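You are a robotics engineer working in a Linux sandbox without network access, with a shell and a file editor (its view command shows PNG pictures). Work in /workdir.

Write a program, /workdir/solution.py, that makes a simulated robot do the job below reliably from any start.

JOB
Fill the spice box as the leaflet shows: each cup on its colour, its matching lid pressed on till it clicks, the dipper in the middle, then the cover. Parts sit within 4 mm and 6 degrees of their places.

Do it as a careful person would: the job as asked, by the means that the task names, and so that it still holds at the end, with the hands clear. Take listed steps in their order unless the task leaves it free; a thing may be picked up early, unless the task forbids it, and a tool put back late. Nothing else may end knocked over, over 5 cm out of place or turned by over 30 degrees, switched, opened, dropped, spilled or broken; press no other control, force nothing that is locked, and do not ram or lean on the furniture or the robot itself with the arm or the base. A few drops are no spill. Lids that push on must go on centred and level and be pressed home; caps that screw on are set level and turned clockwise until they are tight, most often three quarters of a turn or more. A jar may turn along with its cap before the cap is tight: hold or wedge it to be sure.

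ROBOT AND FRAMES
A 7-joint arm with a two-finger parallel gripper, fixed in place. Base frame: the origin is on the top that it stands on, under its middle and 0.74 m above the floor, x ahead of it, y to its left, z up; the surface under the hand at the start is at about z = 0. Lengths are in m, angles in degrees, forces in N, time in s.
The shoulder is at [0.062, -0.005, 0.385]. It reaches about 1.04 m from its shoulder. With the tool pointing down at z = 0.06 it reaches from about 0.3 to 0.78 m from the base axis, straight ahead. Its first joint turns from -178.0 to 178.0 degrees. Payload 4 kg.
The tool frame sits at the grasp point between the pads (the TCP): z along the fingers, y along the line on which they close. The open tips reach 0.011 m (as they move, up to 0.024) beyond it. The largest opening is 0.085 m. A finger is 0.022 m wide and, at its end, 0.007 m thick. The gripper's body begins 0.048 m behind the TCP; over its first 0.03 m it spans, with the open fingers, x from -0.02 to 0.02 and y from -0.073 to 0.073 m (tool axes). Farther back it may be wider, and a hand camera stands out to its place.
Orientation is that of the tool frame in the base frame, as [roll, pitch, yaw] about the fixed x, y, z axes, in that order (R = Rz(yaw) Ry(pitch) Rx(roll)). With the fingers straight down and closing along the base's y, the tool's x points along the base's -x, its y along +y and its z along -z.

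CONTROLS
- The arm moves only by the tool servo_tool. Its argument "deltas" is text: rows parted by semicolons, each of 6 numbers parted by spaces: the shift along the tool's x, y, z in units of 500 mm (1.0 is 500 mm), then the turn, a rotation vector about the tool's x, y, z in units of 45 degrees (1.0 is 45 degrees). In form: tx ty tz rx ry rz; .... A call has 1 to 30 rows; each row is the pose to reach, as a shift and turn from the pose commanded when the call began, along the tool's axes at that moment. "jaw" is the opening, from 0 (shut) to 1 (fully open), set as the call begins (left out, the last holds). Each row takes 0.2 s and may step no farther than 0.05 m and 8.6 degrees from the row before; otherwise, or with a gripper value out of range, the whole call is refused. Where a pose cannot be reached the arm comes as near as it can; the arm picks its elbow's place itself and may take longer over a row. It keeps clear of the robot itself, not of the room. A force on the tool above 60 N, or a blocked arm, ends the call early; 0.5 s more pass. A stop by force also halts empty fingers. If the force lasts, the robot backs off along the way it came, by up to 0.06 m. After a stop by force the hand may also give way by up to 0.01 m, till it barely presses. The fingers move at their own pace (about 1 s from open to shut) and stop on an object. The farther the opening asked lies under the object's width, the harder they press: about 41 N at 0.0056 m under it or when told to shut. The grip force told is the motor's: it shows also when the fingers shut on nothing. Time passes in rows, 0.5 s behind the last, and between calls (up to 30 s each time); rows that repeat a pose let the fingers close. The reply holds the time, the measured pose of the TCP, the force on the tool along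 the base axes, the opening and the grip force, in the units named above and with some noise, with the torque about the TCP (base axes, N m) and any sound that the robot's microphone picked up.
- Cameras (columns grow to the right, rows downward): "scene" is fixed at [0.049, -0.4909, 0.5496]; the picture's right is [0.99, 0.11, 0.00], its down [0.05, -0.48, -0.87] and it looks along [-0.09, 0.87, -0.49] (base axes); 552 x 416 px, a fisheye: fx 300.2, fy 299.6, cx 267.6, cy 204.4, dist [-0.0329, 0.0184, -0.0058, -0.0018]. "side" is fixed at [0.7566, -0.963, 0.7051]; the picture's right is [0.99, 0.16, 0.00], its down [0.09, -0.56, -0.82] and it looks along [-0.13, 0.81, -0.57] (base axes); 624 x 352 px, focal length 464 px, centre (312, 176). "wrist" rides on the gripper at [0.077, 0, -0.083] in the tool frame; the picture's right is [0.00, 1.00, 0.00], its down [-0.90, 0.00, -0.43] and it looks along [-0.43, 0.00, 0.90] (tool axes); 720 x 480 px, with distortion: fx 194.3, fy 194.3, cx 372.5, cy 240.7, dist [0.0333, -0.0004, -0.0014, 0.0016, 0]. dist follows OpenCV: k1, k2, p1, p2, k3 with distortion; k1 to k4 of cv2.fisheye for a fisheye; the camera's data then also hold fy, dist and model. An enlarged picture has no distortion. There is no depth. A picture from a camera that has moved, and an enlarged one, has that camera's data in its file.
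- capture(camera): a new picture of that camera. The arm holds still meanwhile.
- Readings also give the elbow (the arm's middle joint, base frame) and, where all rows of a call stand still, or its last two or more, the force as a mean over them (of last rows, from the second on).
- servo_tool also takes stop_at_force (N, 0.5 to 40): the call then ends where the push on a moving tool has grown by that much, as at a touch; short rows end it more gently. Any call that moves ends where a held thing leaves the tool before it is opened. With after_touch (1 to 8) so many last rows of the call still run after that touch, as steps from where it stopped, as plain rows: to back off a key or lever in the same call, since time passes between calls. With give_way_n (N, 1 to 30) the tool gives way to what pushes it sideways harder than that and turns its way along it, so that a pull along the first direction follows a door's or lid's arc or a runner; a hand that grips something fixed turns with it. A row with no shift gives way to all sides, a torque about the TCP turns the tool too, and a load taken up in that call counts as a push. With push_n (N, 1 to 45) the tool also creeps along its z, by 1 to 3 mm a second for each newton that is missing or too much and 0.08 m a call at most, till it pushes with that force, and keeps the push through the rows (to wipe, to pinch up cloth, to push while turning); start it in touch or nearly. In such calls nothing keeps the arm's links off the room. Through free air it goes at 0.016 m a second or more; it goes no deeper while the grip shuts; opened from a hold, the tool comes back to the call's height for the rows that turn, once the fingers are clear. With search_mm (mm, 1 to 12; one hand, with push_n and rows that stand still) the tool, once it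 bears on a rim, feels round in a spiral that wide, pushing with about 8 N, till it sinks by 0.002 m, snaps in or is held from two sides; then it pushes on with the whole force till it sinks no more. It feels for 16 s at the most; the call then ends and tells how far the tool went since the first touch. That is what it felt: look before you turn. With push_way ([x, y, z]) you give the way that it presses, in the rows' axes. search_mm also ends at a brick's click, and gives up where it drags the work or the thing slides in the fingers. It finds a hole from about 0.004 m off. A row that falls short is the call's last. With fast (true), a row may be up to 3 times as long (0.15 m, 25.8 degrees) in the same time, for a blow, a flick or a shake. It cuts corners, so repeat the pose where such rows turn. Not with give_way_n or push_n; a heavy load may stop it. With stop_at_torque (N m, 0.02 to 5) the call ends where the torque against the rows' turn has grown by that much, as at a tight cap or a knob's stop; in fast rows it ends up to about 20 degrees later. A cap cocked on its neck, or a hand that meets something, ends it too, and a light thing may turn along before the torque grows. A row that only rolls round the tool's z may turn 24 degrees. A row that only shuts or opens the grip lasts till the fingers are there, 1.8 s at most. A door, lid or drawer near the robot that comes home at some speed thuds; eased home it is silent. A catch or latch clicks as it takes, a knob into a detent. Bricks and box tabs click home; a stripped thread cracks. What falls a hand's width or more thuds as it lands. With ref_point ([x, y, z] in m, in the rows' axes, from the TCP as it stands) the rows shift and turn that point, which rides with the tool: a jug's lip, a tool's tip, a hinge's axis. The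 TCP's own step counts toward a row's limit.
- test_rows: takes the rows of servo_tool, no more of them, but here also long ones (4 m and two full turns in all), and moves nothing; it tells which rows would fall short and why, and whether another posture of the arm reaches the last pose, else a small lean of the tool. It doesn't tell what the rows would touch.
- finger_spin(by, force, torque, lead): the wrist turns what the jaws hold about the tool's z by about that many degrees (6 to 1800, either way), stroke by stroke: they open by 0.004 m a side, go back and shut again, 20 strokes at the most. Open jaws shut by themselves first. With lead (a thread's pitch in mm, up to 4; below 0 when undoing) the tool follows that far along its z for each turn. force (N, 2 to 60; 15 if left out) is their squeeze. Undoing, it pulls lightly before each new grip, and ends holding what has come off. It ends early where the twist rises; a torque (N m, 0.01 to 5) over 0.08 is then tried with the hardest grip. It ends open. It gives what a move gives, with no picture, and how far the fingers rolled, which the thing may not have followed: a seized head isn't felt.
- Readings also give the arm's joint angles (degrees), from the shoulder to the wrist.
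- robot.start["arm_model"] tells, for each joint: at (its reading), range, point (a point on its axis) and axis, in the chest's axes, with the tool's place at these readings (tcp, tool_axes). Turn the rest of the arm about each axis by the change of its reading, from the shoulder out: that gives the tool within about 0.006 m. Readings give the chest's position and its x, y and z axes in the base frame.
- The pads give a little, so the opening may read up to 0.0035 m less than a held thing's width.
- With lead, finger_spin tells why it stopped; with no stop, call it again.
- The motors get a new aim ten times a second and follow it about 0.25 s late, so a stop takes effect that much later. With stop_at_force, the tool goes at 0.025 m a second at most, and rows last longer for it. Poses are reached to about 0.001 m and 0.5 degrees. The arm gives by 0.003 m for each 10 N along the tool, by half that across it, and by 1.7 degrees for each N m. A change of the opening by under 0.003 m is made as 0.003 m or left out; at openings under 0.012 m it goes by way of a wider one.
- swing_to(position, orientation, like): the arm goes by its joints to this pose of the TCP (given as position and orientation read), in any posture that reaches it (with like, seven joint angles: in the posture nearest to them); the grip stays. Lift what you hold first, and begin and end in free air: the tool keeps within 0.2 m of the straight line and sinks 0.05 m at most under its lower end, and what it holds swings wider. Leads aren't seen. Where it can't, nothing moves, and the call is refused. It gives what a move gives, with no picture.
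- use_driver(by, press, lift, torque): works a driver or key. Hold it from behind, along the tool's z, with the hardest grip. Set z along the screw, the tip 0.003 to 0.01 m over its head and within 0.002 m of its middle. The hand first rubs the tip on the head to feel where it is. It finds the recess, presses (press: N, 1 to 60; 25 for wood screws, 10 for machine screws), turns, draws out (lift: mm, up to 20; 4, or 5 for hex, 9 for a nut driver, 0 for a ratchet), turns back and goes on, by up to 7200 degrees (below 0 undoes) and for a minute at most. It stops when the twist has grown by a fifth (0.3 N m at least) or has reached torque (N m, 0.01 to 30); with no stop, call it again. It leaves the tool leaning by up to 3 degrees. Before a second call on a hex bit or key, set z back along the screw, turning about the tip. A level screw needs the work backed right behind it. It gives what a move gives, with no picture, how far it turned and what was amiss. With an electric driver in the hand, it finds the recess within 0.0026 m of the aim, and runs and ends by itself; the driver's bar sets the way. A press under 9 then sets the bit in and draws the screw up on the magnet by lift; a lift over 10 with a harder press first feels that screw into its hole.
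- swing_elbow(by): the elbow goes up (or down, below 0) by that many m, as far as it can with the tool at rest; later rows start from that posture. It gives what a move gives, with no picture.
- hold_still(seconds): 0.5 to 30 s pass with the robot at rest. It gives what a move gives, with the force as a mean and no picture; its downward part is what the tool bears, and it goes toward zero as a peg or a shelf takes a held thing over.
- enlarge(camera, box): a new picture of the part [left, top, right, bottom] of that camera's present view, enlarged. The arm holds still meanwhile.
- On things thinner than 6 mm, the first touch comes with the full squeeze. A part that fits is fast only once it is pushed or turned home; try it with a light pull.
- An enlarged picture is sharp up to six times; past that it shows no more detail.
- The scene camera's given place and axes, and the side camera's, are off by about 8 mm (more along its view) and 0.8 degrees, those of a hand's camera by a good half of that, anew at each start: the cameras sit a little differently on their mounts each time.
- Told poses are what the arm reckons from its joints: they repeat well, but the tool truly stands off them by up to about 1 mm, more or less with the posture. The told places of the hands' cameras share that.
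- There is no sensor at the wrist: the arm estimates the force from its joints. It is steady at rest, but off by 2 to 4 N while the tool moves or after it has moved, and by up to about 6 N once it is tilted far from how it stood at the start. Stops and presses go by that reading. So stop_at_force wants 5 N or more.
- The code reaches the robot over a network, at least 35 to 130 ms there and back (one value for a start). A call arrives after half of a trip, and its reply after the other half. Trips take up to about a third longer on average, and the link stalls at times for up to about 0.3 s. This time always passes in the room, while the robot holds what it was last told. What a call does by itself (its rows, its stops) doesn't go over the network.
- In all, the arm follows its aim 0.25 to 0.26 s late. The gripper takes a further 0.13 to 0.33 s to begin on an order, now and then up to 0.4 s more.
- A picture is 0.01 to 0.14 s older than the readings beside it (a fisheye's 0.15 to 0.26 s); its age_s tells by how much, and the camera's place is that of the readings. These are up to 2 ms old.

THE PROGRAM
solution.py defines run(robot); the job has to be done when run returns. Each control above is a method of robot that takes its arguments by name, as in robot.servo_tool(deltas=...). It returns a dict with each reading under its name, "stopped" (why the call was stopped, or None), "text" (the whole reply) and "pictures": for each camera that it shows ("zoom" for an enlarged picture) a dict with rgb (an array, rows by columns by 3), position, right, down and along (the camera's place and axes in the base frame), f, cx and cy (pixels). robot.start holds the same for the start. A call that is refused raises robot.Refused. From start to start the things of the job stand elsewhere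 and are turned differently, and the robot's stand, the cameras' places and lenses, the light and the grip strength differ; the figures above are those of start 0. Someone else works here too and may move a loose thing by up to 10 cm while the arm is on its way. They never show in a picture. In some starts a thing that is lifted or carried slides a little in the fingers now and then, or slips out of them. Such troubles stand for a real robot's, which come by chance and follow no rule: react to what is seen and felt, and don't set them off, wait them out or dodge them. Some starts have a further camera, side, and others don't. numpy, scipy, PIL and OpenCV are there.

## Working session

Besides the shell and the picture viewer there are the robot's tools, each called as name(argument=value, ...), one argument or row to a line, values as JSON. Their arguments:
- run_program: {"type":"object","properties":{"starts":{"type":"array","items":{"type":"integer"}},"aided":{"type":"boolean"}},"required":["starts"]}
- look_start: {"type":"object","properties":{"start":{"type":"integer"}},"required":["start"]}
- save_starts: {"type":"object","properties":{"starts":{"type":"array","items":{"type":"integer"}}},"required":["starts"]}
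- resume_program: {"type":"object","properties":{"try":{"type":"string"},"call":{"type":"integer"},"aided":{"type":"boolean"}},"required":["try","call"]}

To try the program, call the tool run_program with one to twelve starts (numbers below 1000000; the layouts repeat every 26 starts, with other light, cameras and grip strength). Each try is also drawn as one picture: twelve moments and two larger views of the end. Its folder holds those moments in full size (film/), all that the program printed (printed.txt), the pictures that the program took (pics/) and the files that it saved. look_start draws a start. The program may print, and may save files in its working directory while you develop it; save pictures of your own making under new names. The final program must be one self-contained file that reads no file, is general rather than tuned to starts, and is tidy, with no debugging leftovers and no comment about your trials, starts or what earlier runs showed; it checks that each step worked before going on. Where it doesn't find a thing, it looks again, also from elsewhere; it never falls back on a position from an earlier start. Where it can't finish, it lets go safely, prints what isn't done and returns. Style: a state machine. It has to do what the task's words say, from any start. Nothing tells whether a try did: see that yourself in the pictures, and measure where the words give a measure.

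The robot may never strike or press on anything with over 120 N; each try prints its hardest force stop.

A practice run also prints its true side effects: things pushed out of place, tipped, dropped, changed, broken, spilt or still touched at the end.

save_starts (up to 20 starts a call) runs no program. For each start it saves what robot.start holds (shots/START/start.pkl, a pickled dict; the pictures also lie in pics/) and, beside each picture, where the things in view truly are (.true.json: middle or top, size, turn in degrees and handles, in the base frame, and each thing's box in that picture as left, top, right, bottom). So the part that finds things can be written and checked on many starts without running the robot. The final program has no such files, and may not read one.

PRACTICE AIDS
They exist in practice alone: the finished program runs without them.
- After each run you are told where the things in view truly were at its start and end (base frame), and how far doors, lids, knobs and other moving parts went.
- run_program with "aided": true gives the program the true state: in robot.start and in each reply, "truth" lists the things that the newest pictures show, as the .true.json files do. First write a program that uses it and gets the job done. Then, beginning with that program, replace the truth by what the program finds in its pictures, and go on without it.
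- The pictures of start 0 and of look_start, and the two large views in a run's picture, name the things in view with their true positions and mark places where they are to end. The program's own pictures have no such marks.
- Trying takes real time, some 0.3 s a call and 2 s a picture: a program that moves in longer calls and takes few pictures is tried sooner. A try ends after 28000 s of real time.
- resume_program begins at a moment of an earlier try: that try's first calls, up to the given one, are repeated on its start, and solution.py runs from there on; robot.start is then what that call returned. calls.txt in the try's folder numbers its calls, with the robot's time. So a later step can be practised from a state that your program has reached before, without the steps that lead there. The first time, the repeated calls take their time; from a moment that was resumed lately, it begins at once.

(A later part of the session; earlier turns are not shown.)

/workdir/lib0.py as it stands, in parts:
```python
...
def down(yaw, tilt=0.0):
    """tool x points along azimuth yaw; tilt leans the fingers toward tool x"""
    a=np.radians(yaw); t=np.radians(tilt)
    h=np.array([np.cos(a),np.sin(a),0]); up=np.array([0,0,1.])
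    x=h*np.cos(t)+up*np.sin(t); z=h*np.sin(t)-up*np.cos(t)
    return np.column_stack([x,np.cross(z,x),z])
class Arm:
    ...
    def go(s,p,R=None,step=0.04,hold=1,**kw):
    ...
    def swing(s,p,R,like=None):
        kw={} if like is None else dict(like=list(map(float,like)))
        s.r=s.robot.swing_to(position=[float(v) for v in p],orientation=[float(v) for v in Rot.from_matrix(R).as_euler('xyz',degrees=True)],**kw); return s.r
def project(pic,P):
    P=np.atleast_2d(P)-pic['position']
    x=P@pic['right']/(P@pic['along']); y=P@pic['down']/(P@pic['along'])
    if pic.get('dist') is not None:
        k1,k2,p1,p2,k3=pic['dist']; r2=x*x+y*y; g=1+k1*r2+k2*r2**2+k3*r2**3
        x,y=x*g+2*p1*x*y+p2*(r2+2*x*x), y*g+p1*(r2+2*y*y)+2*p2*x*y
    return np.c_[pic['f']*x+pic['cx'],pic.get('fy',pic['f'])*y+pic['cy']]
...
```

run_program(
  starts=[4],
  aided=true,
)

```text
start 4: the program crashed; ended at 16 s after 14 calls; force stops 0; side effects: none; picture: runs/004_start4/film.png
truly, at the start (base frame, m): spice box middle [0.406, -0.022, 0.024], turned -135.0 degrees; chilli cup middle [0.804, 0.216, 0.033], turned -63.0 degrees; turmeric cup middle [0.304, 0.107, 0.027], turned -129.0 degrees; pepper cup middle [0.612, 0.033, 0.033], turned -177.0 degrees; cardamom cup middle [0.813, 0.332, 0.021], turned 171.0 degrees; salt cup middle [0.649, 0.115, 0.033], turned 41.0 degrees; brass dipper middle [0.714, 0.333, 0.042], turned 99.0 degrees; spice box cover middle [0.227, -0.204, 0.062], turned 45.0 degrees; red knobbed lid middle [0.52, 0.226, 0.025], turned 45.0 degrees; yellow knobbed lid middle [0.647, 0.223, 0.025], turned 45.0 degrees; black knobbed lid middle [0.615, 0.376, 0.025], turned -23.0 degrees; green knobbed lid middle [0.586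, 0.161, 0.025], turned 45.0 degrees; white knobbed lid middle [0.48, 0.142, 0.025], turned -100.0 degrees; spice box leaflet middle [0.633, -0.175, 0.133], turned -135.0 degrees; pale work board middle [0.437, 0.01, 0.006], turned -135.0 degrees
truly, at the end (base frame, m): spice box middle [0.406, -0.022, 0.024], turned -135.0 degrees; chilli cup middle [0.804, 0.216, 0.033], turned -63.0 degrees; turmeric cup middle [0.304, 0.107, 0.027], turned -129.0 degrees; pepper cup middle [0.612, 0.033, 0.033], turned -177.0 degrees; cardamom cup middle [0.813, 0.332, 0.021], turned 171.0 degrees; salt cup middle [0.649, 0.115, 0.033], turned 41.0 degrees; brass dipper middle [0.714, 0.333, 0.042], turned 99.0 degrees; spice box cover middle [0.227, -0.204, 0.062], turned 45.0 degrees; red knobbed lid middle [0.52, 0.226, 0.025], turned 45.0 degrees; yellow knobbed lid middle [0.647, 0.223, 0.025], turned 45.0 degrees; black knobbed lid middle [0.615, 0.376, 0.025], turned -23.0 degrees; green knobbed lid middle [0.586, 0.161, 0.025], turned 45.0 degrees; white knobbed lid middle [0.48, 0.142, 0.025], turned -100.0 degrees; pale work board middle [0.437, 0.01, 0.006], turned -135.0 degrees; spice box leaflet middle [0.633, -0.175, 0.133], turned -135.0 degrees
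1, -2.000e-04]), 'down': array([-0.7049,  0.7093,  0.0093]), 'along': array([-0.0064,  0.0067, -1.    ]), 'f': 419.1, 'cx': 426.6, 'cy': 500.4, 'age_s': 0.091, 'rgb': (482, 720, 3)}
[256, 168, 524, 346] {'position': array([ 0.4436, -0.0234,  0.3085]), 'right': array([-0.7092, -0.705 ,  0.    ]), 'down': array([-0.7049,  0.7092,  0.0093]), 'along': array([-0.0065,  0.0066, -1.    ]), 'f': 530.1, 'cx': 315.4, 'cy': 197.0, 'age_s': 0.084, 'rgb': (482, 720, 3)}
clock: 15.5
position: [0.55, 0.1998, 0.1198]
orientation: [179.9, 0.1, 45.0]
force: [0.1, -0.2, -0.8]
torque: [0.04, 0.0, -0.07]
opening: 0.085
grasp_force: 0.0
joint angles: [6.5, 52.7, -27.2, 87.8, 30.0, 47.0, -0.3]
elbow: [0.3921, 0.032, 0.642]
joints allow a turn about the tool's z of: [240.0, -200.0]
chest position: [-0.0001, 0.0, 0.3848]
chest axes: [[1.0, 0.0, 0.0], [0.0, 1.0, 0.0], [0.0, 0.0, 1.0]]
[452, 184, 577, 267] {'position': array([0.6034, 0.2542, 0.2025]), 'right': array([ 7.085e-01, -7.057e-01,  7.000e-04]), 'down': array([-0.637 , -0.6391,  0.4312]), 'along': array([-0.3038, -0.3058, -0.9023]), 'f': 1139.5, 'cx': -447.7, 'cy': 328.7, 'age_s': 0.077, 'rgb': (482, 720, 3)}
[363, 83, 514, 184] {'position': array([0.6034, 0.2542, 0.2024]), 'right': array([ 7.084e-01, -7.058e-01,  7.000e-04]), 'down': array([-0.6371, -0.639 ,  0.431 ]), 'along': array([-0.3038, -0.3057, -0.9024]), 'f': 947.0, 'cx': 46.3, 'cy': 751.0, 'age_s': 0.094, 'rgb': (482, 720, 3)}
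Traceback (most recent call last):
  File "solution.py", line 20, in run
    shot((T['salt cup']['centre'],0.04),(T['yellow knobbed lid']['centre'],0.04),(T['brass dipper']['centre'],0.04),(T['pepper cup']['centre'],0.04))
    ~~~~^^^^^^^^^^^^^^^^^^^^^^^^^^^^^^^^^^^^^^^^^^^^^^^^^^^^^^^^^^^^^^^^^^^^^^^^^^^^^^^^^^^^^^^^^^^^^^^^^^^^^^^^^^^^^^^^^^^^^^^^^^^^^^^^^^^^^^^^^^^^^
  File "solution.py", line 12, in shot
    z,box=zoom_on(robot,pic,P,rad); log.append(z)
          ~~~~~~~^^^^^^^^^^^^^^^^^
  File "/workdir/lib0.py", line 49, in zoom_on
    r=robot.enlarge(camera='wrist',box=box); return r,box
Refused: -207 is not a number from 0 to 480
```

```bash
cd /workdir; ls -R runs/004_start4 | head -60; head -60 runs/004_start4/printed.txt | cut -c1-400; cat runs/004_start4/calls.txt | cut -c1-200
```

```text
runs/004_start4:
calls.txt
film
film.png
pics
printed.txt
solution.py

runs/004_start4/film:
00_0s.png
01_0s.png
02_9s.png
03_9s.png
04_9s.png
05_9s.png
06_15s.png
07_15s.png
08_15s.png
09_15s.png
10_16s.png
11_16s.png

runs/004_start4/pics:
000_scene.json
000_scene.png
000_side.json
000_side.png
000_wrist.json
000_wrist.png
004_wrist.json
004_wrist.png
005_zoom.json
005_zoom.png
006_zoom.json
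006_zoom.png
008_wrist.json
008_wrist.png
009_zoom.json
009_zoom.png
010_zoom.json
010_zoom.png
013_wrist.json
013_wrist.png
014_zoom.json
014_zoom.png
015_zoom.json
015_zoom.png
/workdir/runs/004_start4 ['Refused', 'start']
['spice box', 'chilli cup', 'turmeric cup', 'pepper cup', 'cardamom cup', 'salt cup', 'brass dipper', 'spice box cover', 'red knobbed lid', 'yellow knobbed lid', 'black knobbed lid', 'green knobbed lid', 'white knobbed lid', 'spice box leaflet', 'pale work board']
clock: 1.4
position: [0.514, -0.0771, 0.3503]
orientation: [-180.0, 0.0, 180.0]
force: [-0.1, -0.5, -0.2]
torque: [0.16, -0.13, 0.01]
opening: 0.085
grasp_force: 0.0
joint angles: [17.3, 26.4, 41.1, 88.6, -17.9, 71.7, -153.6]
elbow: [0.244, 0.0499, 0.76]
joints allow a turn about the tool's z of: [60.0, -360.0]
chest position: [-0.0001, 0.0, 0.3848]
chest axes: [[1.0, 0.0001, 0.0], [-0.0001, 1.0, 0.0], [0.0, 0.0, 1.0]] dict_keys(['stopped', 'text', 'clock', 'position', 'orientation', 'force', 'torque', 'opening', 'grasp_force', 'joint angles', 'elbow', "joints allow a turn about the tool's z of", 'chest position', 'chest axes', 'truth', 'pictures']) []
clock: 9.5
position: [0.4496, -0.0007, 0.2998]
orientation: [180.0, -0.1, 0.1]
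force: [0.3, 0.4, 0.4]
torque: [0.06, 0.09, 0.07]
opening: 0.085
grasp_force: 0.0
joint angles: [-12.9, 18.9, -16.4, 105.8, 6.4, 56.1, -6.2]
elbow: [0.19, -0.0349, 0.7841]
chest position: [-0.0001, 0.0, 0.3848]
chest axes: [[1.0, 0.0, 0.0], [0.0, 1.0, 0.0], [0.0, 0.0, 1.0]]
[413, 0, 720, 112] {'position': array([ 0.5257, -0.0007,  0.3835]), 'right': array([ 2.8e-03, -1.0e+00, -1.0e-04]), 'down': array([-0.904 , -0.0025,  0.4277]), 'along': array([-0.4277, -0.0011, -0.904 ]), 'f': 506.4, 'cx': -99.5, 'cy': 604.6, 'age_s': 0.078, 'rgb': (482, 720, 3)}
[281, 149, 484, 284] {'position': array([ 0.5257, -0.0007,  0.3835]), 'right': array([ 2.8e-03, -1.0e+00, -1.0e-04]), 'down': array([-0.904 , -0.0025,  0.4277]), 'along': array([-0.4277, -0.0011, -0.904 ]), 'f': 696.5, 'cx': 325.9, 'cy': 326.2, 'age_s': 0.095, 'rgb': (482, 720, 3)}
clock: 12.0
position: [0.4199, 0.0015, 0.2006]
orientation: [180.0, -25.0, -45.3]
force: [1.2, -0.6, -0.2]
torque: [0.16, 0.21, 0.11]
opening: 0.085
grasp_force: 0.0
joint angles: [48.4, 26.2, 38.4, 135.6, 28.2, 11.8, -87.2]
elbow: [0.191, 0.137, 0.7611]
joints allow a turn about the tool's z of: [190.0, -310.0]
chest position: [-0.0001, 0.0, 0.3848]
chest axes: [[1.0, 0.0, 0.0], [0.0, 1.0, 0.0], [0.0, 0.0, 1.0]]
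[164, 0, 515, 66] {'position': array([ 0.4436, -0.0234,  0.3085]), 'right': array([-7.093e-01, -7.049e-01, -2.000e-04]), 'down': array([-0.7049,  0.7093,  0.0093]), 'along': array([-0.0064,  0.0067, -1.    ]), 'f': 419.1, 'cx': 426.6, 'cy': 500.4, 'age_s': 0.091, 'rgb': (482, 720, 3)}
[256, 168, 524, 346] {'position': array([ 0.4436, -0.0234,  0.3085]), 'right': array([-0.7092, -0.705 ,  0.    ]), 'down': array([-0.7049,  0.7092,  0.0093]), 'along': array([-0.0065,  0.0066, -1.    ]), 'f': 530.1, 'cx': 315.4, 'cy': 197.0, 'age_s': 0.084, 'rgb': (482, 720, 3)}
clock: 15.5
position: [0.55, 0.1998, 0.1198]
orientation: [179.9, 0.1, 45.0]
force: [0.1, -0.2, -0.8]
torque: [0.04, 0.0, -0.07]
opening: 0.085
grasp_force: 0.0
joint angles: [6.5, 52.7, -27.2, 87.8, 30.0, 47.0, -0.3]
elbow: [0.3921, 0.032, 0.642]
joints allow a turn about the tool's z of: [240.0, -200.0]
chest position: [-0.0001, 0.0, 0.3848]
chest axes: [[1.0, 0.0, 0.0], [0.0, 1.0, 0.0], [0.0, 0.0, 1.0]]
[452, 184, 577, 267] {'position': array([0.6034, 0.2542, 0.2025]), 'right': array([ 7.085e-01, -7.057e-01,  7.000e-04]), 'down': array([-0.637 , -0.6391,  0.4312]), 'along': array([-0.3038, -0.3058, -0.9023]), 'f': 1139.5, 'cx': -447.7, 'cy': 328.7, 'age_s': 0.077, 'rgb': (482, 720, 3)}
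[363, 83, 514, 184] {'position': array([0.6034, 0.2542, 0.2024]), 'right': array([ 7.084e-01, -7.058e-01,  7.000e-04]), 'down': array([-0.6371, -0.639 ,  0.431 ]), 'along': array([-0.3038, -0.3057, -0.9024]), 'f': 947.0, 'cx': 46.3, 'cy': 751.0, 'age_s': 0.094, 'rgb': (482, 720, 3)}
Traceback (most recent call last):
1 1.4 s servo_tool
2 9.5 s swing_to
3 9.5 s capture
4 9.6 s enlarge
5 9.6 s enlarge
6 12.0 s servo_tool
7 12.0 s capture
8 12.1 s enlarge
9 12.1 s enlarge
10 15.5 s servo_tool
11 15.5 s capture
12 15.6 s enlarge
13 15.6 s enlarge
```

```bash
cd /workdir; cat > mont.py <<'E'
import sys,cv2,numpy as np,glob
# mont.py out cols width files...
out,cols,w=sys.argv[1],int(sys.argv[2]),int(sys.argv[3]); fs=sys.argv[4:]
h=int(w*2/3); ims=[]
for f in fs:
    im=cv2.imread(f); s=min(w/im.shape[1],h/im.shape[0]); im=cv2.resize(im,None,fx=s,fy=s,interpolation=cv2.INTER_AREA if s<1 else cv2.INTER_CUBIC)
    c=np.zeros((h,w,3),np.uint8); c[:min(h,im.shape[0]),:min(w,im.shape[1])]=im[:h,:w]; cv2.putText(c,f.split('/')[-1][:-4],(4,16),0,0.5,(0,255,255),1); ims.append(c)
while len(ims)%cols: ims.append(np.zeros((h,w,3),np.uint8))
cv2.imwrite(out,np.vstack([np.hstack(ims[i:i+cols]) for i in range(0,len(ims),cols)]))
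E
cd runs/004_start4/pics; python3 /workdir/mont.py /workdir/v/a.png 2 720 008_wrist.png 010_zoom.png 013_wrist.png 014_zoom.png 015_zoom.png 006_zoom.png
```

```text
(no output)
```

View /workdir/v/a.png

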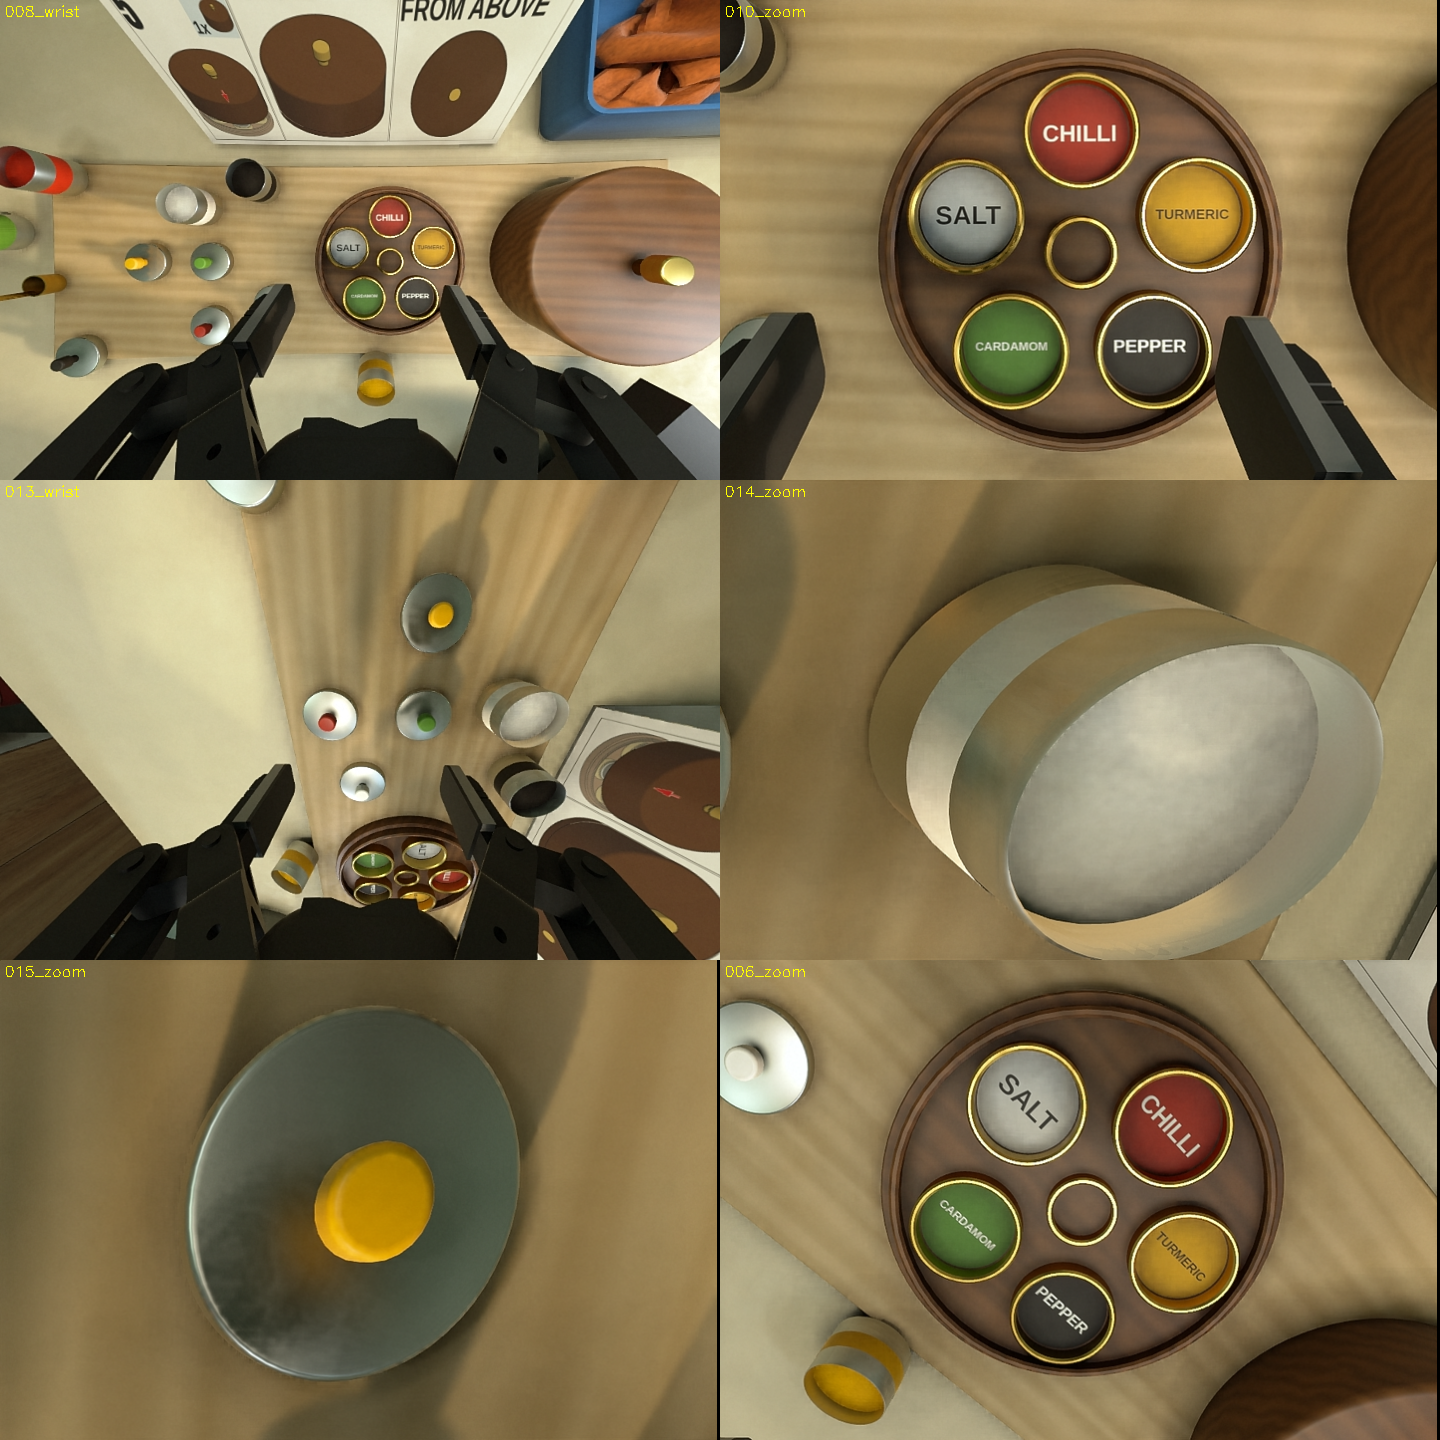

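```bash
cd /workdir; cat >> lib0.py <<'E'
def zoom_on(robot,pic,P,rad,cam='wrist'):
    H,W=pic['rgb'].shape[:2]
    c=project(pic,P)[0]; d=(np.array(P)-pic['position'])@pic['along']; h=max(pic['f']*rad/d*1.2,H/12)
    h=min(h,H/2-1); w=min(h*W/H,W/2-1)
    c=np.clip(c,[w,h],[W-w,H-h])
    box=[int(c[0]-w),int(c[1]-h),int(c[0]+w),int(c[1]+h)]
    r=robot.enlarge(camera=cam,box=box); return r,box
E
cat > solution.py <<'E'
import sys; sys.path.insert(0,'/workdir')
from lib0 import *
import os,time
def run(robot):
    A=Arm(robot); T={t['name']:t['centre'] for t in robot.start['truth']}
    log=[]
    def shot(*things):
        r=robot.capture(camera='wrist'); pic=r['pictures']['wrist']; log.append(r)
        for P,rad in things:
            z,box=zoom_on(robot,pic,P,rad); log.append(z)
    r=A.swing([0.45,0.0,0.3],down(0),like=[0,30,0,85,0,65,0])
    r=A.go([0.5,-0.04,0.2],down(-45,75)); print(r['text'])
    shot((T['spice box leaflet'],0.13))
    for box in ([200,60,380,180],[340,60,520,180]): robot.enlarge(camera='wrist',box=box)
    r=A.go([0.45,0.1,0.25],down(45,20))
    r=A.go([0.56,0.3,0.08],down(10,45)); print(r['text'])
    shot((T['brass dipper'],0.04),(T['cardamom cup'],0.04),(T['chilli cup'],0.04))
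    r=A.go([0.56,0.3,0.12],down(40,0))
    r=A.go([0.68,0.33,0.12],down(40,10))
    shot((T['brass dipper'],0.04),(T['black knobbed lid'],0.04))
    r=A.go([0.5,0.38,0.12],down(90,0))
    r=A.go([0.42,0.35,0.03],down(90,0))
    shot((T['black knobbed lid'],0.04),(T['red knobbed lid'],0.04),(T['turmeric cup'],0.04))
    r=A.go([0.42,0.35,0.15],down(90,0))
    r=A.go([0.4,0.15,0.15],down(45,0))
    r=A.go([0.4,0.12,0.07],down(45,0))
    shot((T['spice box'],0.11),(T['spice box cover'],0.11))
    r=A.go([0.4,0.12,0.2],down(0,0))
    r=A.go([0.4,-0.05,0.16],down(-45,0))
    shot((T['spice box cover'],0.11),(np.array(T['spice box cover'])+[0,0,0.035],0.03))
    pickle.dump(log,open('log.pkl','wb'))
E
```

```text
(no output)
```

run_program(
  starts=[4],
  aided=true,
)

```text
start 4: the program ran to its end; ended at 34 s after 34 calls; force stops 0; side effects: none; picture: runs/005_start4/film.png
truly, at the start (base frame, m): spice box middle [0.406, -0.022, 0.024], turned -135.0 degrees; chilli cup middle [0.804, 0.216, 0.033], turned -63.0 degrees; turmeric cup middle [0.304, 0.107, 0.027], turned -129.0 degrees; pepper cup middle [0.612, 0.033, 0.033], turned -177.0 degrees; cardamom cup middle [0.813, 0.332, 0.021], turned 171.0 degrees; salt cup middle [0.649, 0.115, 0.033], turned 41.0 degrees; brass dipper middle [0.714, 0.333, 0.042], turned 99.0 degrees; spice box cover middle [0.227, -0.204, 0.062], turned 45.0 degrees; red knobbed lid middle [0.52, 0.226, 0.025], turned 45.0 degrees; yellow knobbed lid middle [0.647, 0.223, 0.025], turned 45.0 degrees; black knobbed lid middle [0.615, 0.376, 0.025], turned -23.0 degrees; green knobbed lid middle [0.586, 0.161, 0.025], turned 45.0 degrees; white knobbed lid middle [0.48, 0.142, 0.025], turned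 -100.0 degrees; spice box leaflet middle [0.633, -0.175, 0.133], turned -135.0 degrees; pale work board middle [0.437, 0.01, 0.006], turned -135.0 degrees
truly, at the end (base frame, m): spice box middle [0.406, -0.022, 0.024], turned -135.0 degrees; chilli cup middle [0.804, 0.216, 0.033], turned -63.0 degrees; turmeric cup middle [0.304, 0.107, 0.027], turned -129.0 degrees; pepper cup middle [0.612, 0.033, 0.033], turned -177.0 degrees; cardamom cup middle [0.813, 0.332, 0.021], turned 171.0 degrees; salt cup middle [0.649, 0.115, 0.033], turned 41.0 degrees; brass dipper middle [0.714, 0.333, 0.042], turned 99.0 degrees; spice box cover middle [0.227, -0.204, 0.062], turned 45.0 degrees; red knobbed lid middle [0.52, 0.226, 0.025], turned 45.0 degrees; yellow knobbed lid middle [0.647, 0.223, 0.025], turned 45.0 degrees; black knobbed lid middle [0.615, 0.376, 0.025], turned -23.0 degrees; green knobbed lid middle [0.586, 0.161, 0.025], turned 45.0 degrees; white knobbed lid middle [0.48, 0.142, 0.025], turned -100.0 degrees; pale work board middle [0.437, 0.01, 0.006], turned -135.0 degrees; spice box leaflet middle [0.633, -0.175, 0.133], turned -135.0 degrees
clock: 12.2
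position: [0.5007, -0.0398, 0.1999]
orientation: [-179.0, -75.0, -45.8]
force: [0.9, 0.7, -2.9]
torque: [-0.13, -0.41, -0.24]
opening: 0.085
grasp_force: 0.1
joint angles: [85.9, 95.9, 70.8, 135.5, 22.7, -9.4, -129.4]
elbow: [0.1002, 0.416, 0.336]
joints allow a turn about the tool's z of: [150.0, -360.0]
chest position: [-0.0001, 0.0, 0.3848]
chest axes: [[1.0, 0.0, 0.0], [0.0, 1.0, 0.0], [0.0, 0.0, 1.0]]
clock: 16.6
position: [0.5597, 0.2997, 0.0792]
orientation: [-179.8, -44.9, 9.9]
force: [-0.2, 0.1, -0.5]
torque: [0.07, -0.14, -0.01]
opening: 0.085
grasp_force: 0.0
joint angles: [83.8, 80.5, 64.0, 118.2, 35.4, -38.6, -102.7]
elbow: [0.114, 0.413, 0.449]
joints allow a turn about the tool's z of: [280.0, -330.0]
chest position: [-0.0001, 0.0, 0.3848]
chest axes: [[1.0, 0.0, 0.0], [0.0, 1.0, 0.0], [0.0, 0.0, 1.0]]
```

```bash
cd /workdir/runs/005_start4/pics; ls *.png | tr '\n' ' '; F=$(ls *zoom.png); set -- $F; python3 /workdir/mont.py /workdir/v/a.png 2 900 $1 $2 $3 $4; shift 4;  python3 /workdir/mont.py /workdir/v/b.png 3 600 $@
```

```text
000_scene.png 000_side.png 000_wrist.png 004_wrist.png 005_zoom.png 006_zoom.png 008_zoom.png 011_wrist.png 012_zoom.png 013_zoom.png 014_zoom.png 018_wrist.png 019_zoom.png 020_zoom.png 024_wrist.png 025_zoom.png 026_zoom.png 027_zoom.png 032_wrist.png 033_zoom.png 034_zoom.png 037_wrist.png 038_zoom.png 039_zoom.png 
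```

View /workdir/v/a.png

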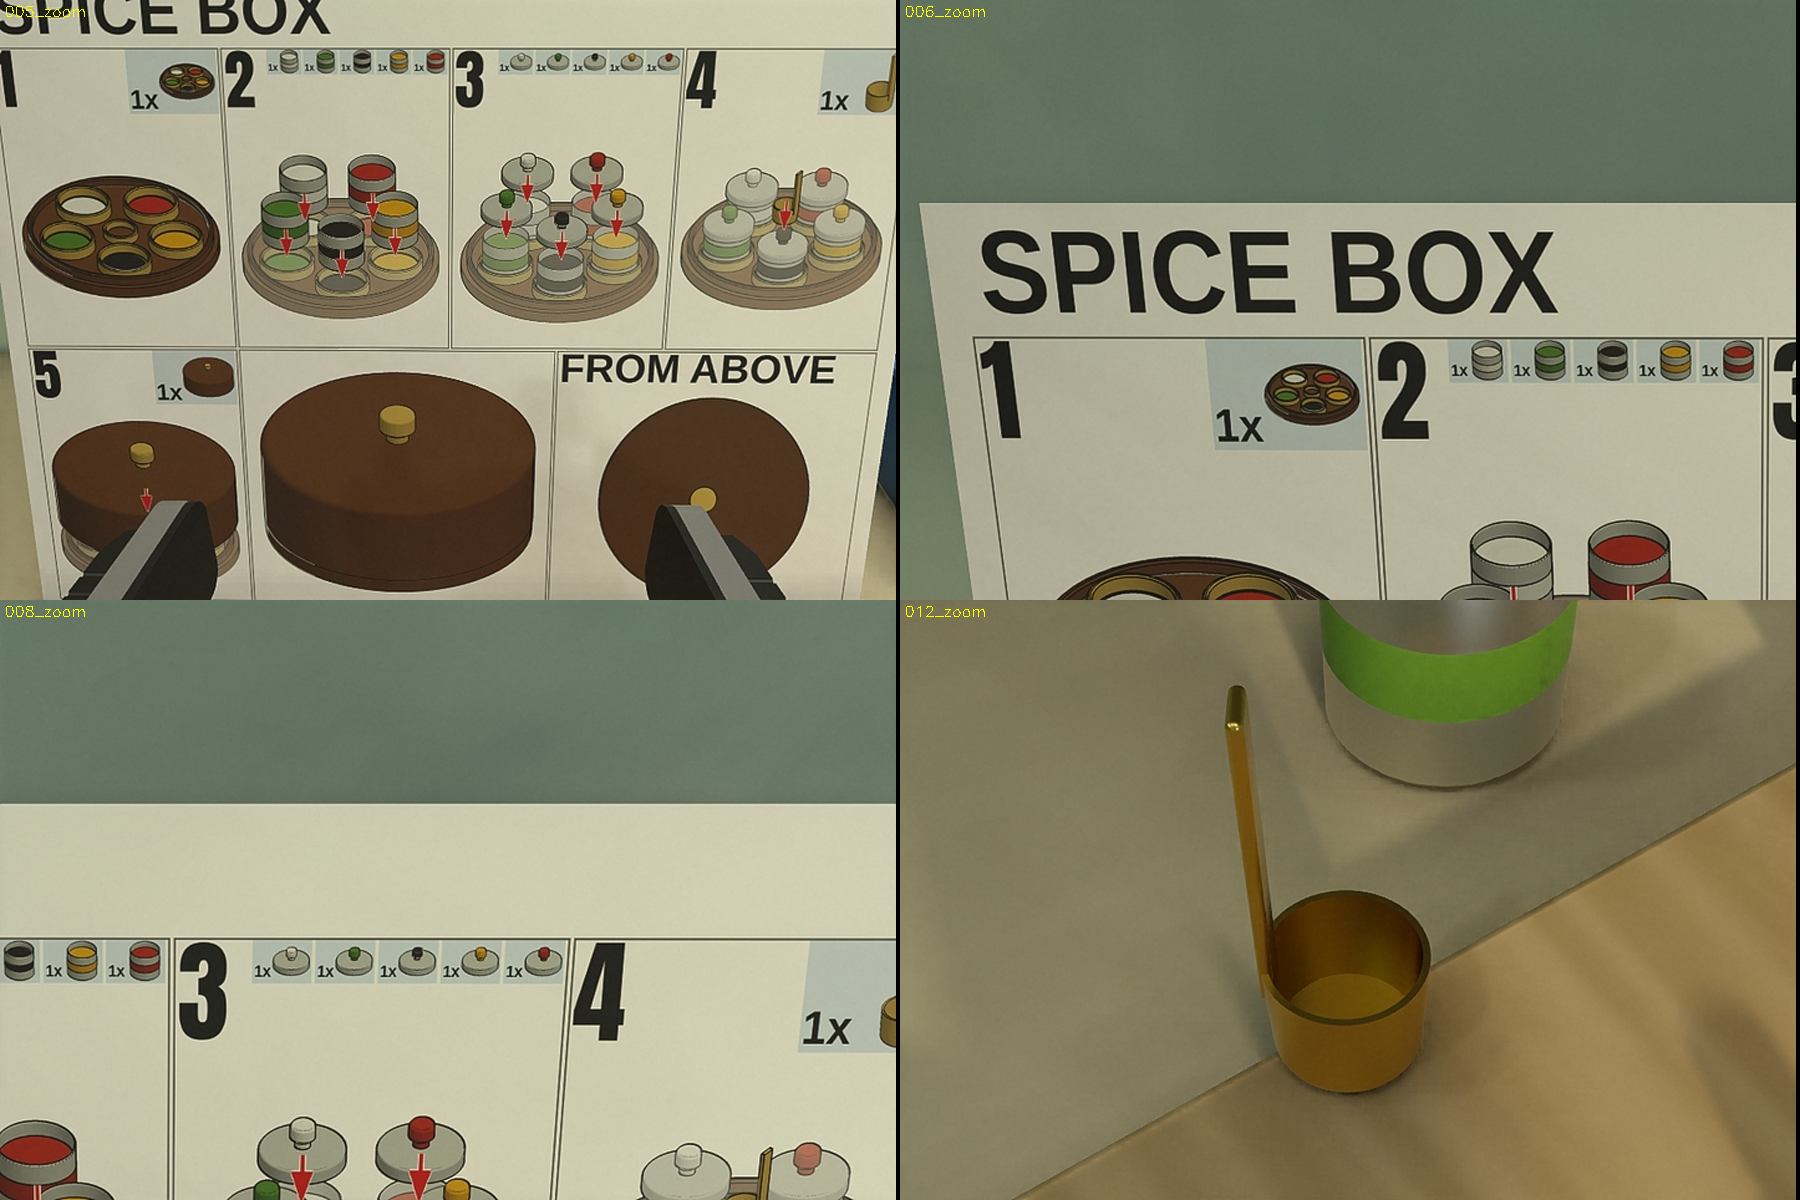

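View /workdir/v/b.png

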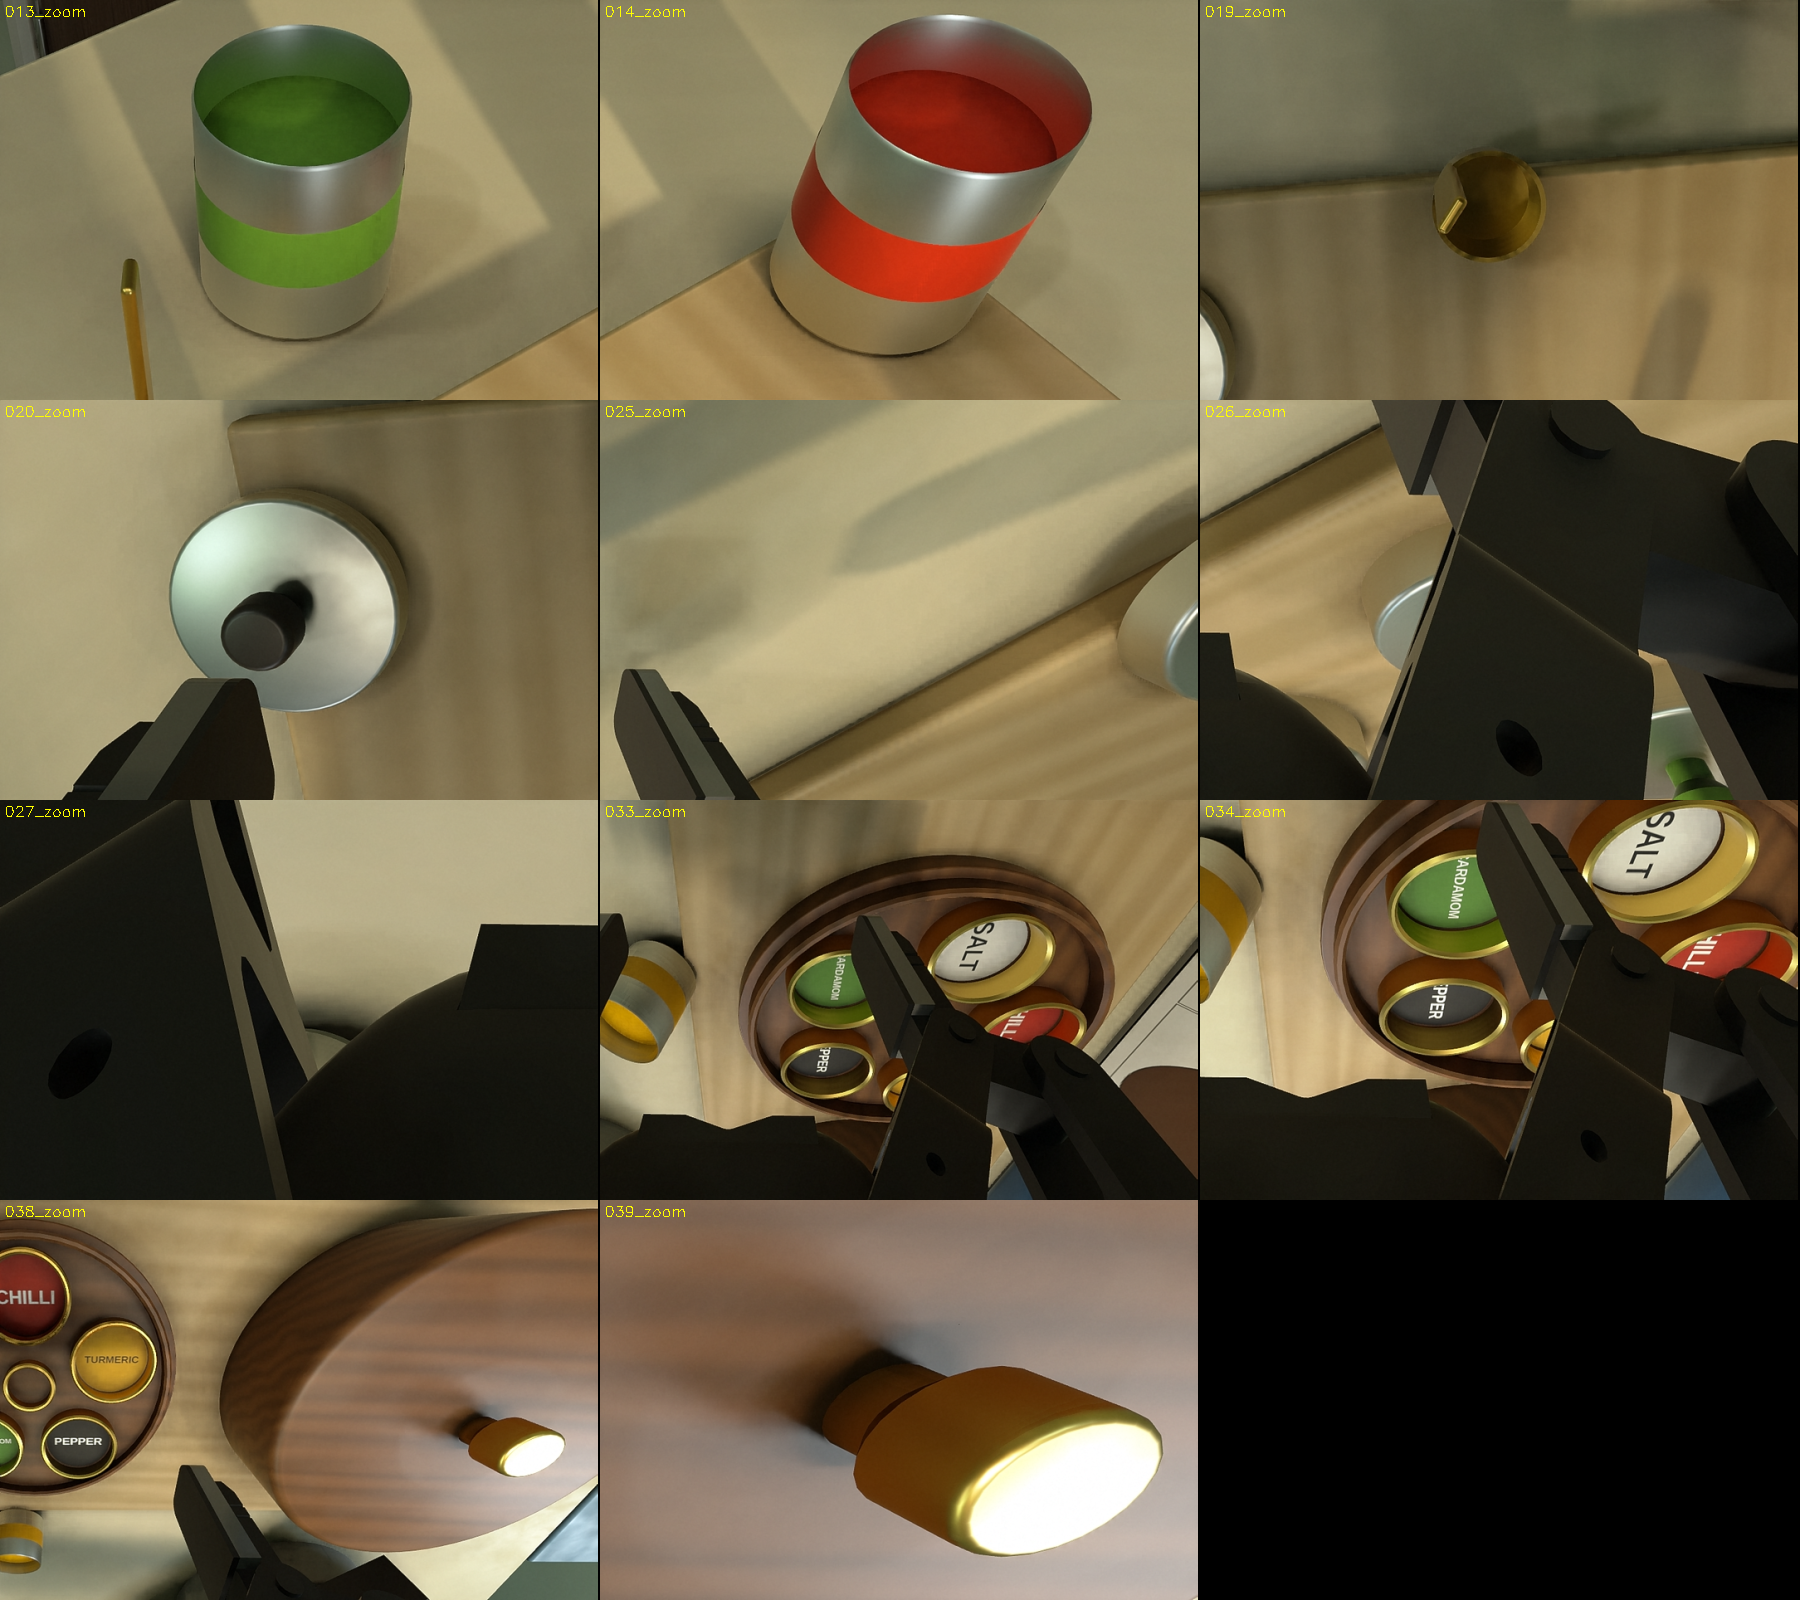

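```bash
cd /workdir; cat >> lib0.py <<'E'
CAM_AT=np.array([0.077,0,-0.083])
def view_pose(target,yaw,tilt,dist,ang=0.0):
    """TCP pose from which the camera sees target at dist, ang degrees above its axis"""
    R=down(yaw,tilt); a=np.radians(-25.5+ang)
    ray=R@np.array([np.sin(a),0,np.cos(a)])
    return np.array(target)-dist*ray-R@CAM_AT,R
E
cat > solution.py <<'E'
import sys; sys.path.insert(0,'/workdir')
from lib0 import *
import os,time
def run(robot):
    A=Arm(robot); T={t['name']:t['centre'] for t in robot.start['truth']}
    log=[]
    def shot(*things):
        r=robot.capture(camera='wrist'); pic=r['pictures']['wrist']
        for n,rad in things:
            z,box=zoom_on(robot,pic,T[n] if isinstance(n,str) else n,rad); z['what']=n; log.append(z)
    r=A.swing([0.45,0.0,0.3],down(0),like=[0,30,0,85,0,65,0])
    r=A.go([0.45,-0.12,0.22],down(-45,55))
    shot((np.array([0.633,-0.175,0.15])+0.16*np.array([-.707,-.707,0])+0.02*np.array([.707,-.707,0]),0.035))
    r=A.go([0.45,0.0,0.3],down(0))
    for yaw,tilt,ang in [(-90,0,-5),(-20,-10,-5),(45,20,5),(110,0,0),(150,15,10)]:
        A.go(*view_pose(T['spice box'],yaw,tilt,0.27,ang)); shot(('spice box',0.1))
    A.go([0.45,0.0,0.3],down(90))
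    for yaw,tilt,ang in [(90,0,-5),(45,0,-5),(-20,10,0)]:
        A.go(*view_pose(T['salt cup'],yaw,tilt,0.2,ang)); shot(('salt cup',0.03),('green knobbed lid',0.03),('yellow knobbed lid',0.03))
    A.go([0.55,0.15,0.2],down(30,20))
    A.go([0.55,0.15,0.095],down(30,35)); shot(('yellow knobbed lid',0.03),('chilli cup',0.03),('brass dipper',0.03),('black knobbed lid',0.03))
    A.go([0.66,0.3,0.15],down(30,10)); shot(('yellow knobbed lid',0.03),('chilli cup',0.03),('brass dipper',0.03))
    A.go([0.62,0.38,0.13],down(-20,10)); shot(('brass dipper',0.03),('chilli cup',0.03))
    A.go([0.45,0.0,0.3],down(0))
    for yaw,tilt,ang in [(-10,0,-5),(-70,0,-5),(-130,20,10)]:
        A.go(*view_pose(T['spice box cover'],yaw,tilt,0.32,ang)); shot(('spice box cover',0.12),(np.array(T['spice box cover'])+[0,0,0.035],0.02))
    pickle.dump(log,open('log.pkl','wb'))
E
```

```text
(no output)
```

run_program(
  starts=[4],
  aided=true,
)

```text
start 4: the program ran to its end; ended at 61 s after 65 calls; force stops 0; side effects: none; picture: runs/006_start4/film.png
truly, at the start (base frame, m): spice box middle [0.406, -0.022, 0.024], turned -135.0 degrees; chilli cup middle [0.804, 0.216, 0.033], turned -63.0 degrees; turmeric cup middle [0.304, 0.107, 0.027], turned -129.0 degrees; pepper cup middle [0.612, 0.033, 0.033], turned -177.0 degrees; cardamom cup middle [0.813, 0.332, 0.021], turned 171.0 degrees; salt cup middle [0.649, 0.115, 0.033], turned 41.0 degrees; brass dipper middle [0.714, 0.333, 0.042], turned 99.0 degrees; spice box cover middle [0.227, -0.204, 0.062], turned 45.0 degrees; red knobbed lid middle [0.52, 0.226, 0.025], turned 45.0 degrees; yellow knobbed lid middle [0.647, 0.223, 0.025], turned 45.0 degrees; black knobbed lid middle [0.615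, 0.376, 0.025], turned -23.0 degrees; green knobbed lid middle [0.586, 0.161, 0.025], turned 45.0 degrees; white knobbed lid middle [0.48, 0.142, 0.025], turned -100.0 degrees; spice box leaflet middle [0.633, -0.175, 0.133], turned -135.0 degrees; pale work board middle [0.437, 0.01, 0.006], turned -135.0 degrees
truly, at the end (base frame, m): spice box middle [0.406, -0.022, 0.024], turned -135.0 degrees; chilli cup middle [0.804, 0.216, 0.033], turned -63.0 degrees; turmeric cup middle [0.304, 0.107, 0.027], turned -129.0 degrees; pepper cup middle [0.612, 0.033, 0.033], turned -177.0 degrees; cardamom cup middle [0.813, 0.332, 0.021], turned 171.0 degrees; salt cup middle [0.649, 0.115, 0.033], turned 41.0 degrees; brass dipper middle [0.714, 0.333, 0.042], turned 99.0 degrees; spice box cover middle [0.227, -0.204, 0.062], turned 45.0 degrees; red knobbed lid middle [0.52, 0.226, 0.025], turned 45.0 degrees; yellow knobbed lid middle [0.647, 0.223, 0.025], turned 45.0 degrees; black knobbed lid middle [0.615, 0.376, 0.025], turned -23.0 degrees; green knobbed lid middle [0.586, 0.161, 0.025], turned 45.0 degrees; white knobbed lid middle [0.48, 0.142, 0.025], turned -100.0 degrees; pale work board middle [0.437, 0.01, 0.006], turned -135.0 degrees; spice box leaflet middle [0.633, -0.175, 0.133], turned -135.0 degrees; orange t-shirt middle [0.338, -0.482, 0.036], its own corners (two of the hem, then the upper outer ends) [[0.398, -0.535, 0.005], [0.341, -0.489, 0.005], [0.373, -0.377, 0.005], [0.323, -0.575, 0.005]], the middle of its top edge [0.295, -0.406, 0.009], 20% lying open
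```

```bash
cd /workdir; cd runs/006_start4/pics; F=$(ls *zoom.png); python3 /workdir/mont.py /workdir/v/a.png 5 380 $F; set -- $F; cp $1 /workdir/v/b.png; cd /workdir; python3 - <<'E'
import json,glob,collections
S=collections.defaultdict(set)
for f in glob.glob('shots/*/pics/*.true.json'):
    for t in json.load(open(f))['things']:
        S[t['name']].add(str(t.get('size')))
print(dict(S))
E
```

```text
{'spice box': {'[0.214, 0.214, 0.024]'}, 'chilli cup': {'[0.05, 0.05, 0.042]'}, 'turmeric cup': {'[0.05, 0.05, 0.042]'}, 'pepper cup': {'[0.05, 0.05, 0.042]'}, 'cardamom cup': {'[0.05, 0.05, 0.042]'}, 'salt cup': {'[0.05, 0.05, 0.042]'}, 'brass dipper': {'[0.028, 0.028, 0.06]'}, 'spice box cover': {'[0.216, 0.216, 0.099]'}, 'red knobbed lid': {'[0.056, 0.056, 0.026]'}, 'yellow knobbed lid': {'[0.056, 0.056, 0.026]'}, 'black knobbed lid': {'[0.056, 0.056, 0.026]'}, 'green knobbed lid': {'[0.056, 0.056, 0.026]'}, 'white knobbed lid': {'[0.056, 0.056, 0.026]'}, 'pale work board': {'[0.86, 0.28, 0.012]'}, 'spice box leaflet': {'[0.42, 0.193, 0.265]'}, 'light switch rocker': {'None'}, 'orange t-shirt': {'None'}, 'laundry tub': {'[0.29, 0.212, 0.07]'}}
```

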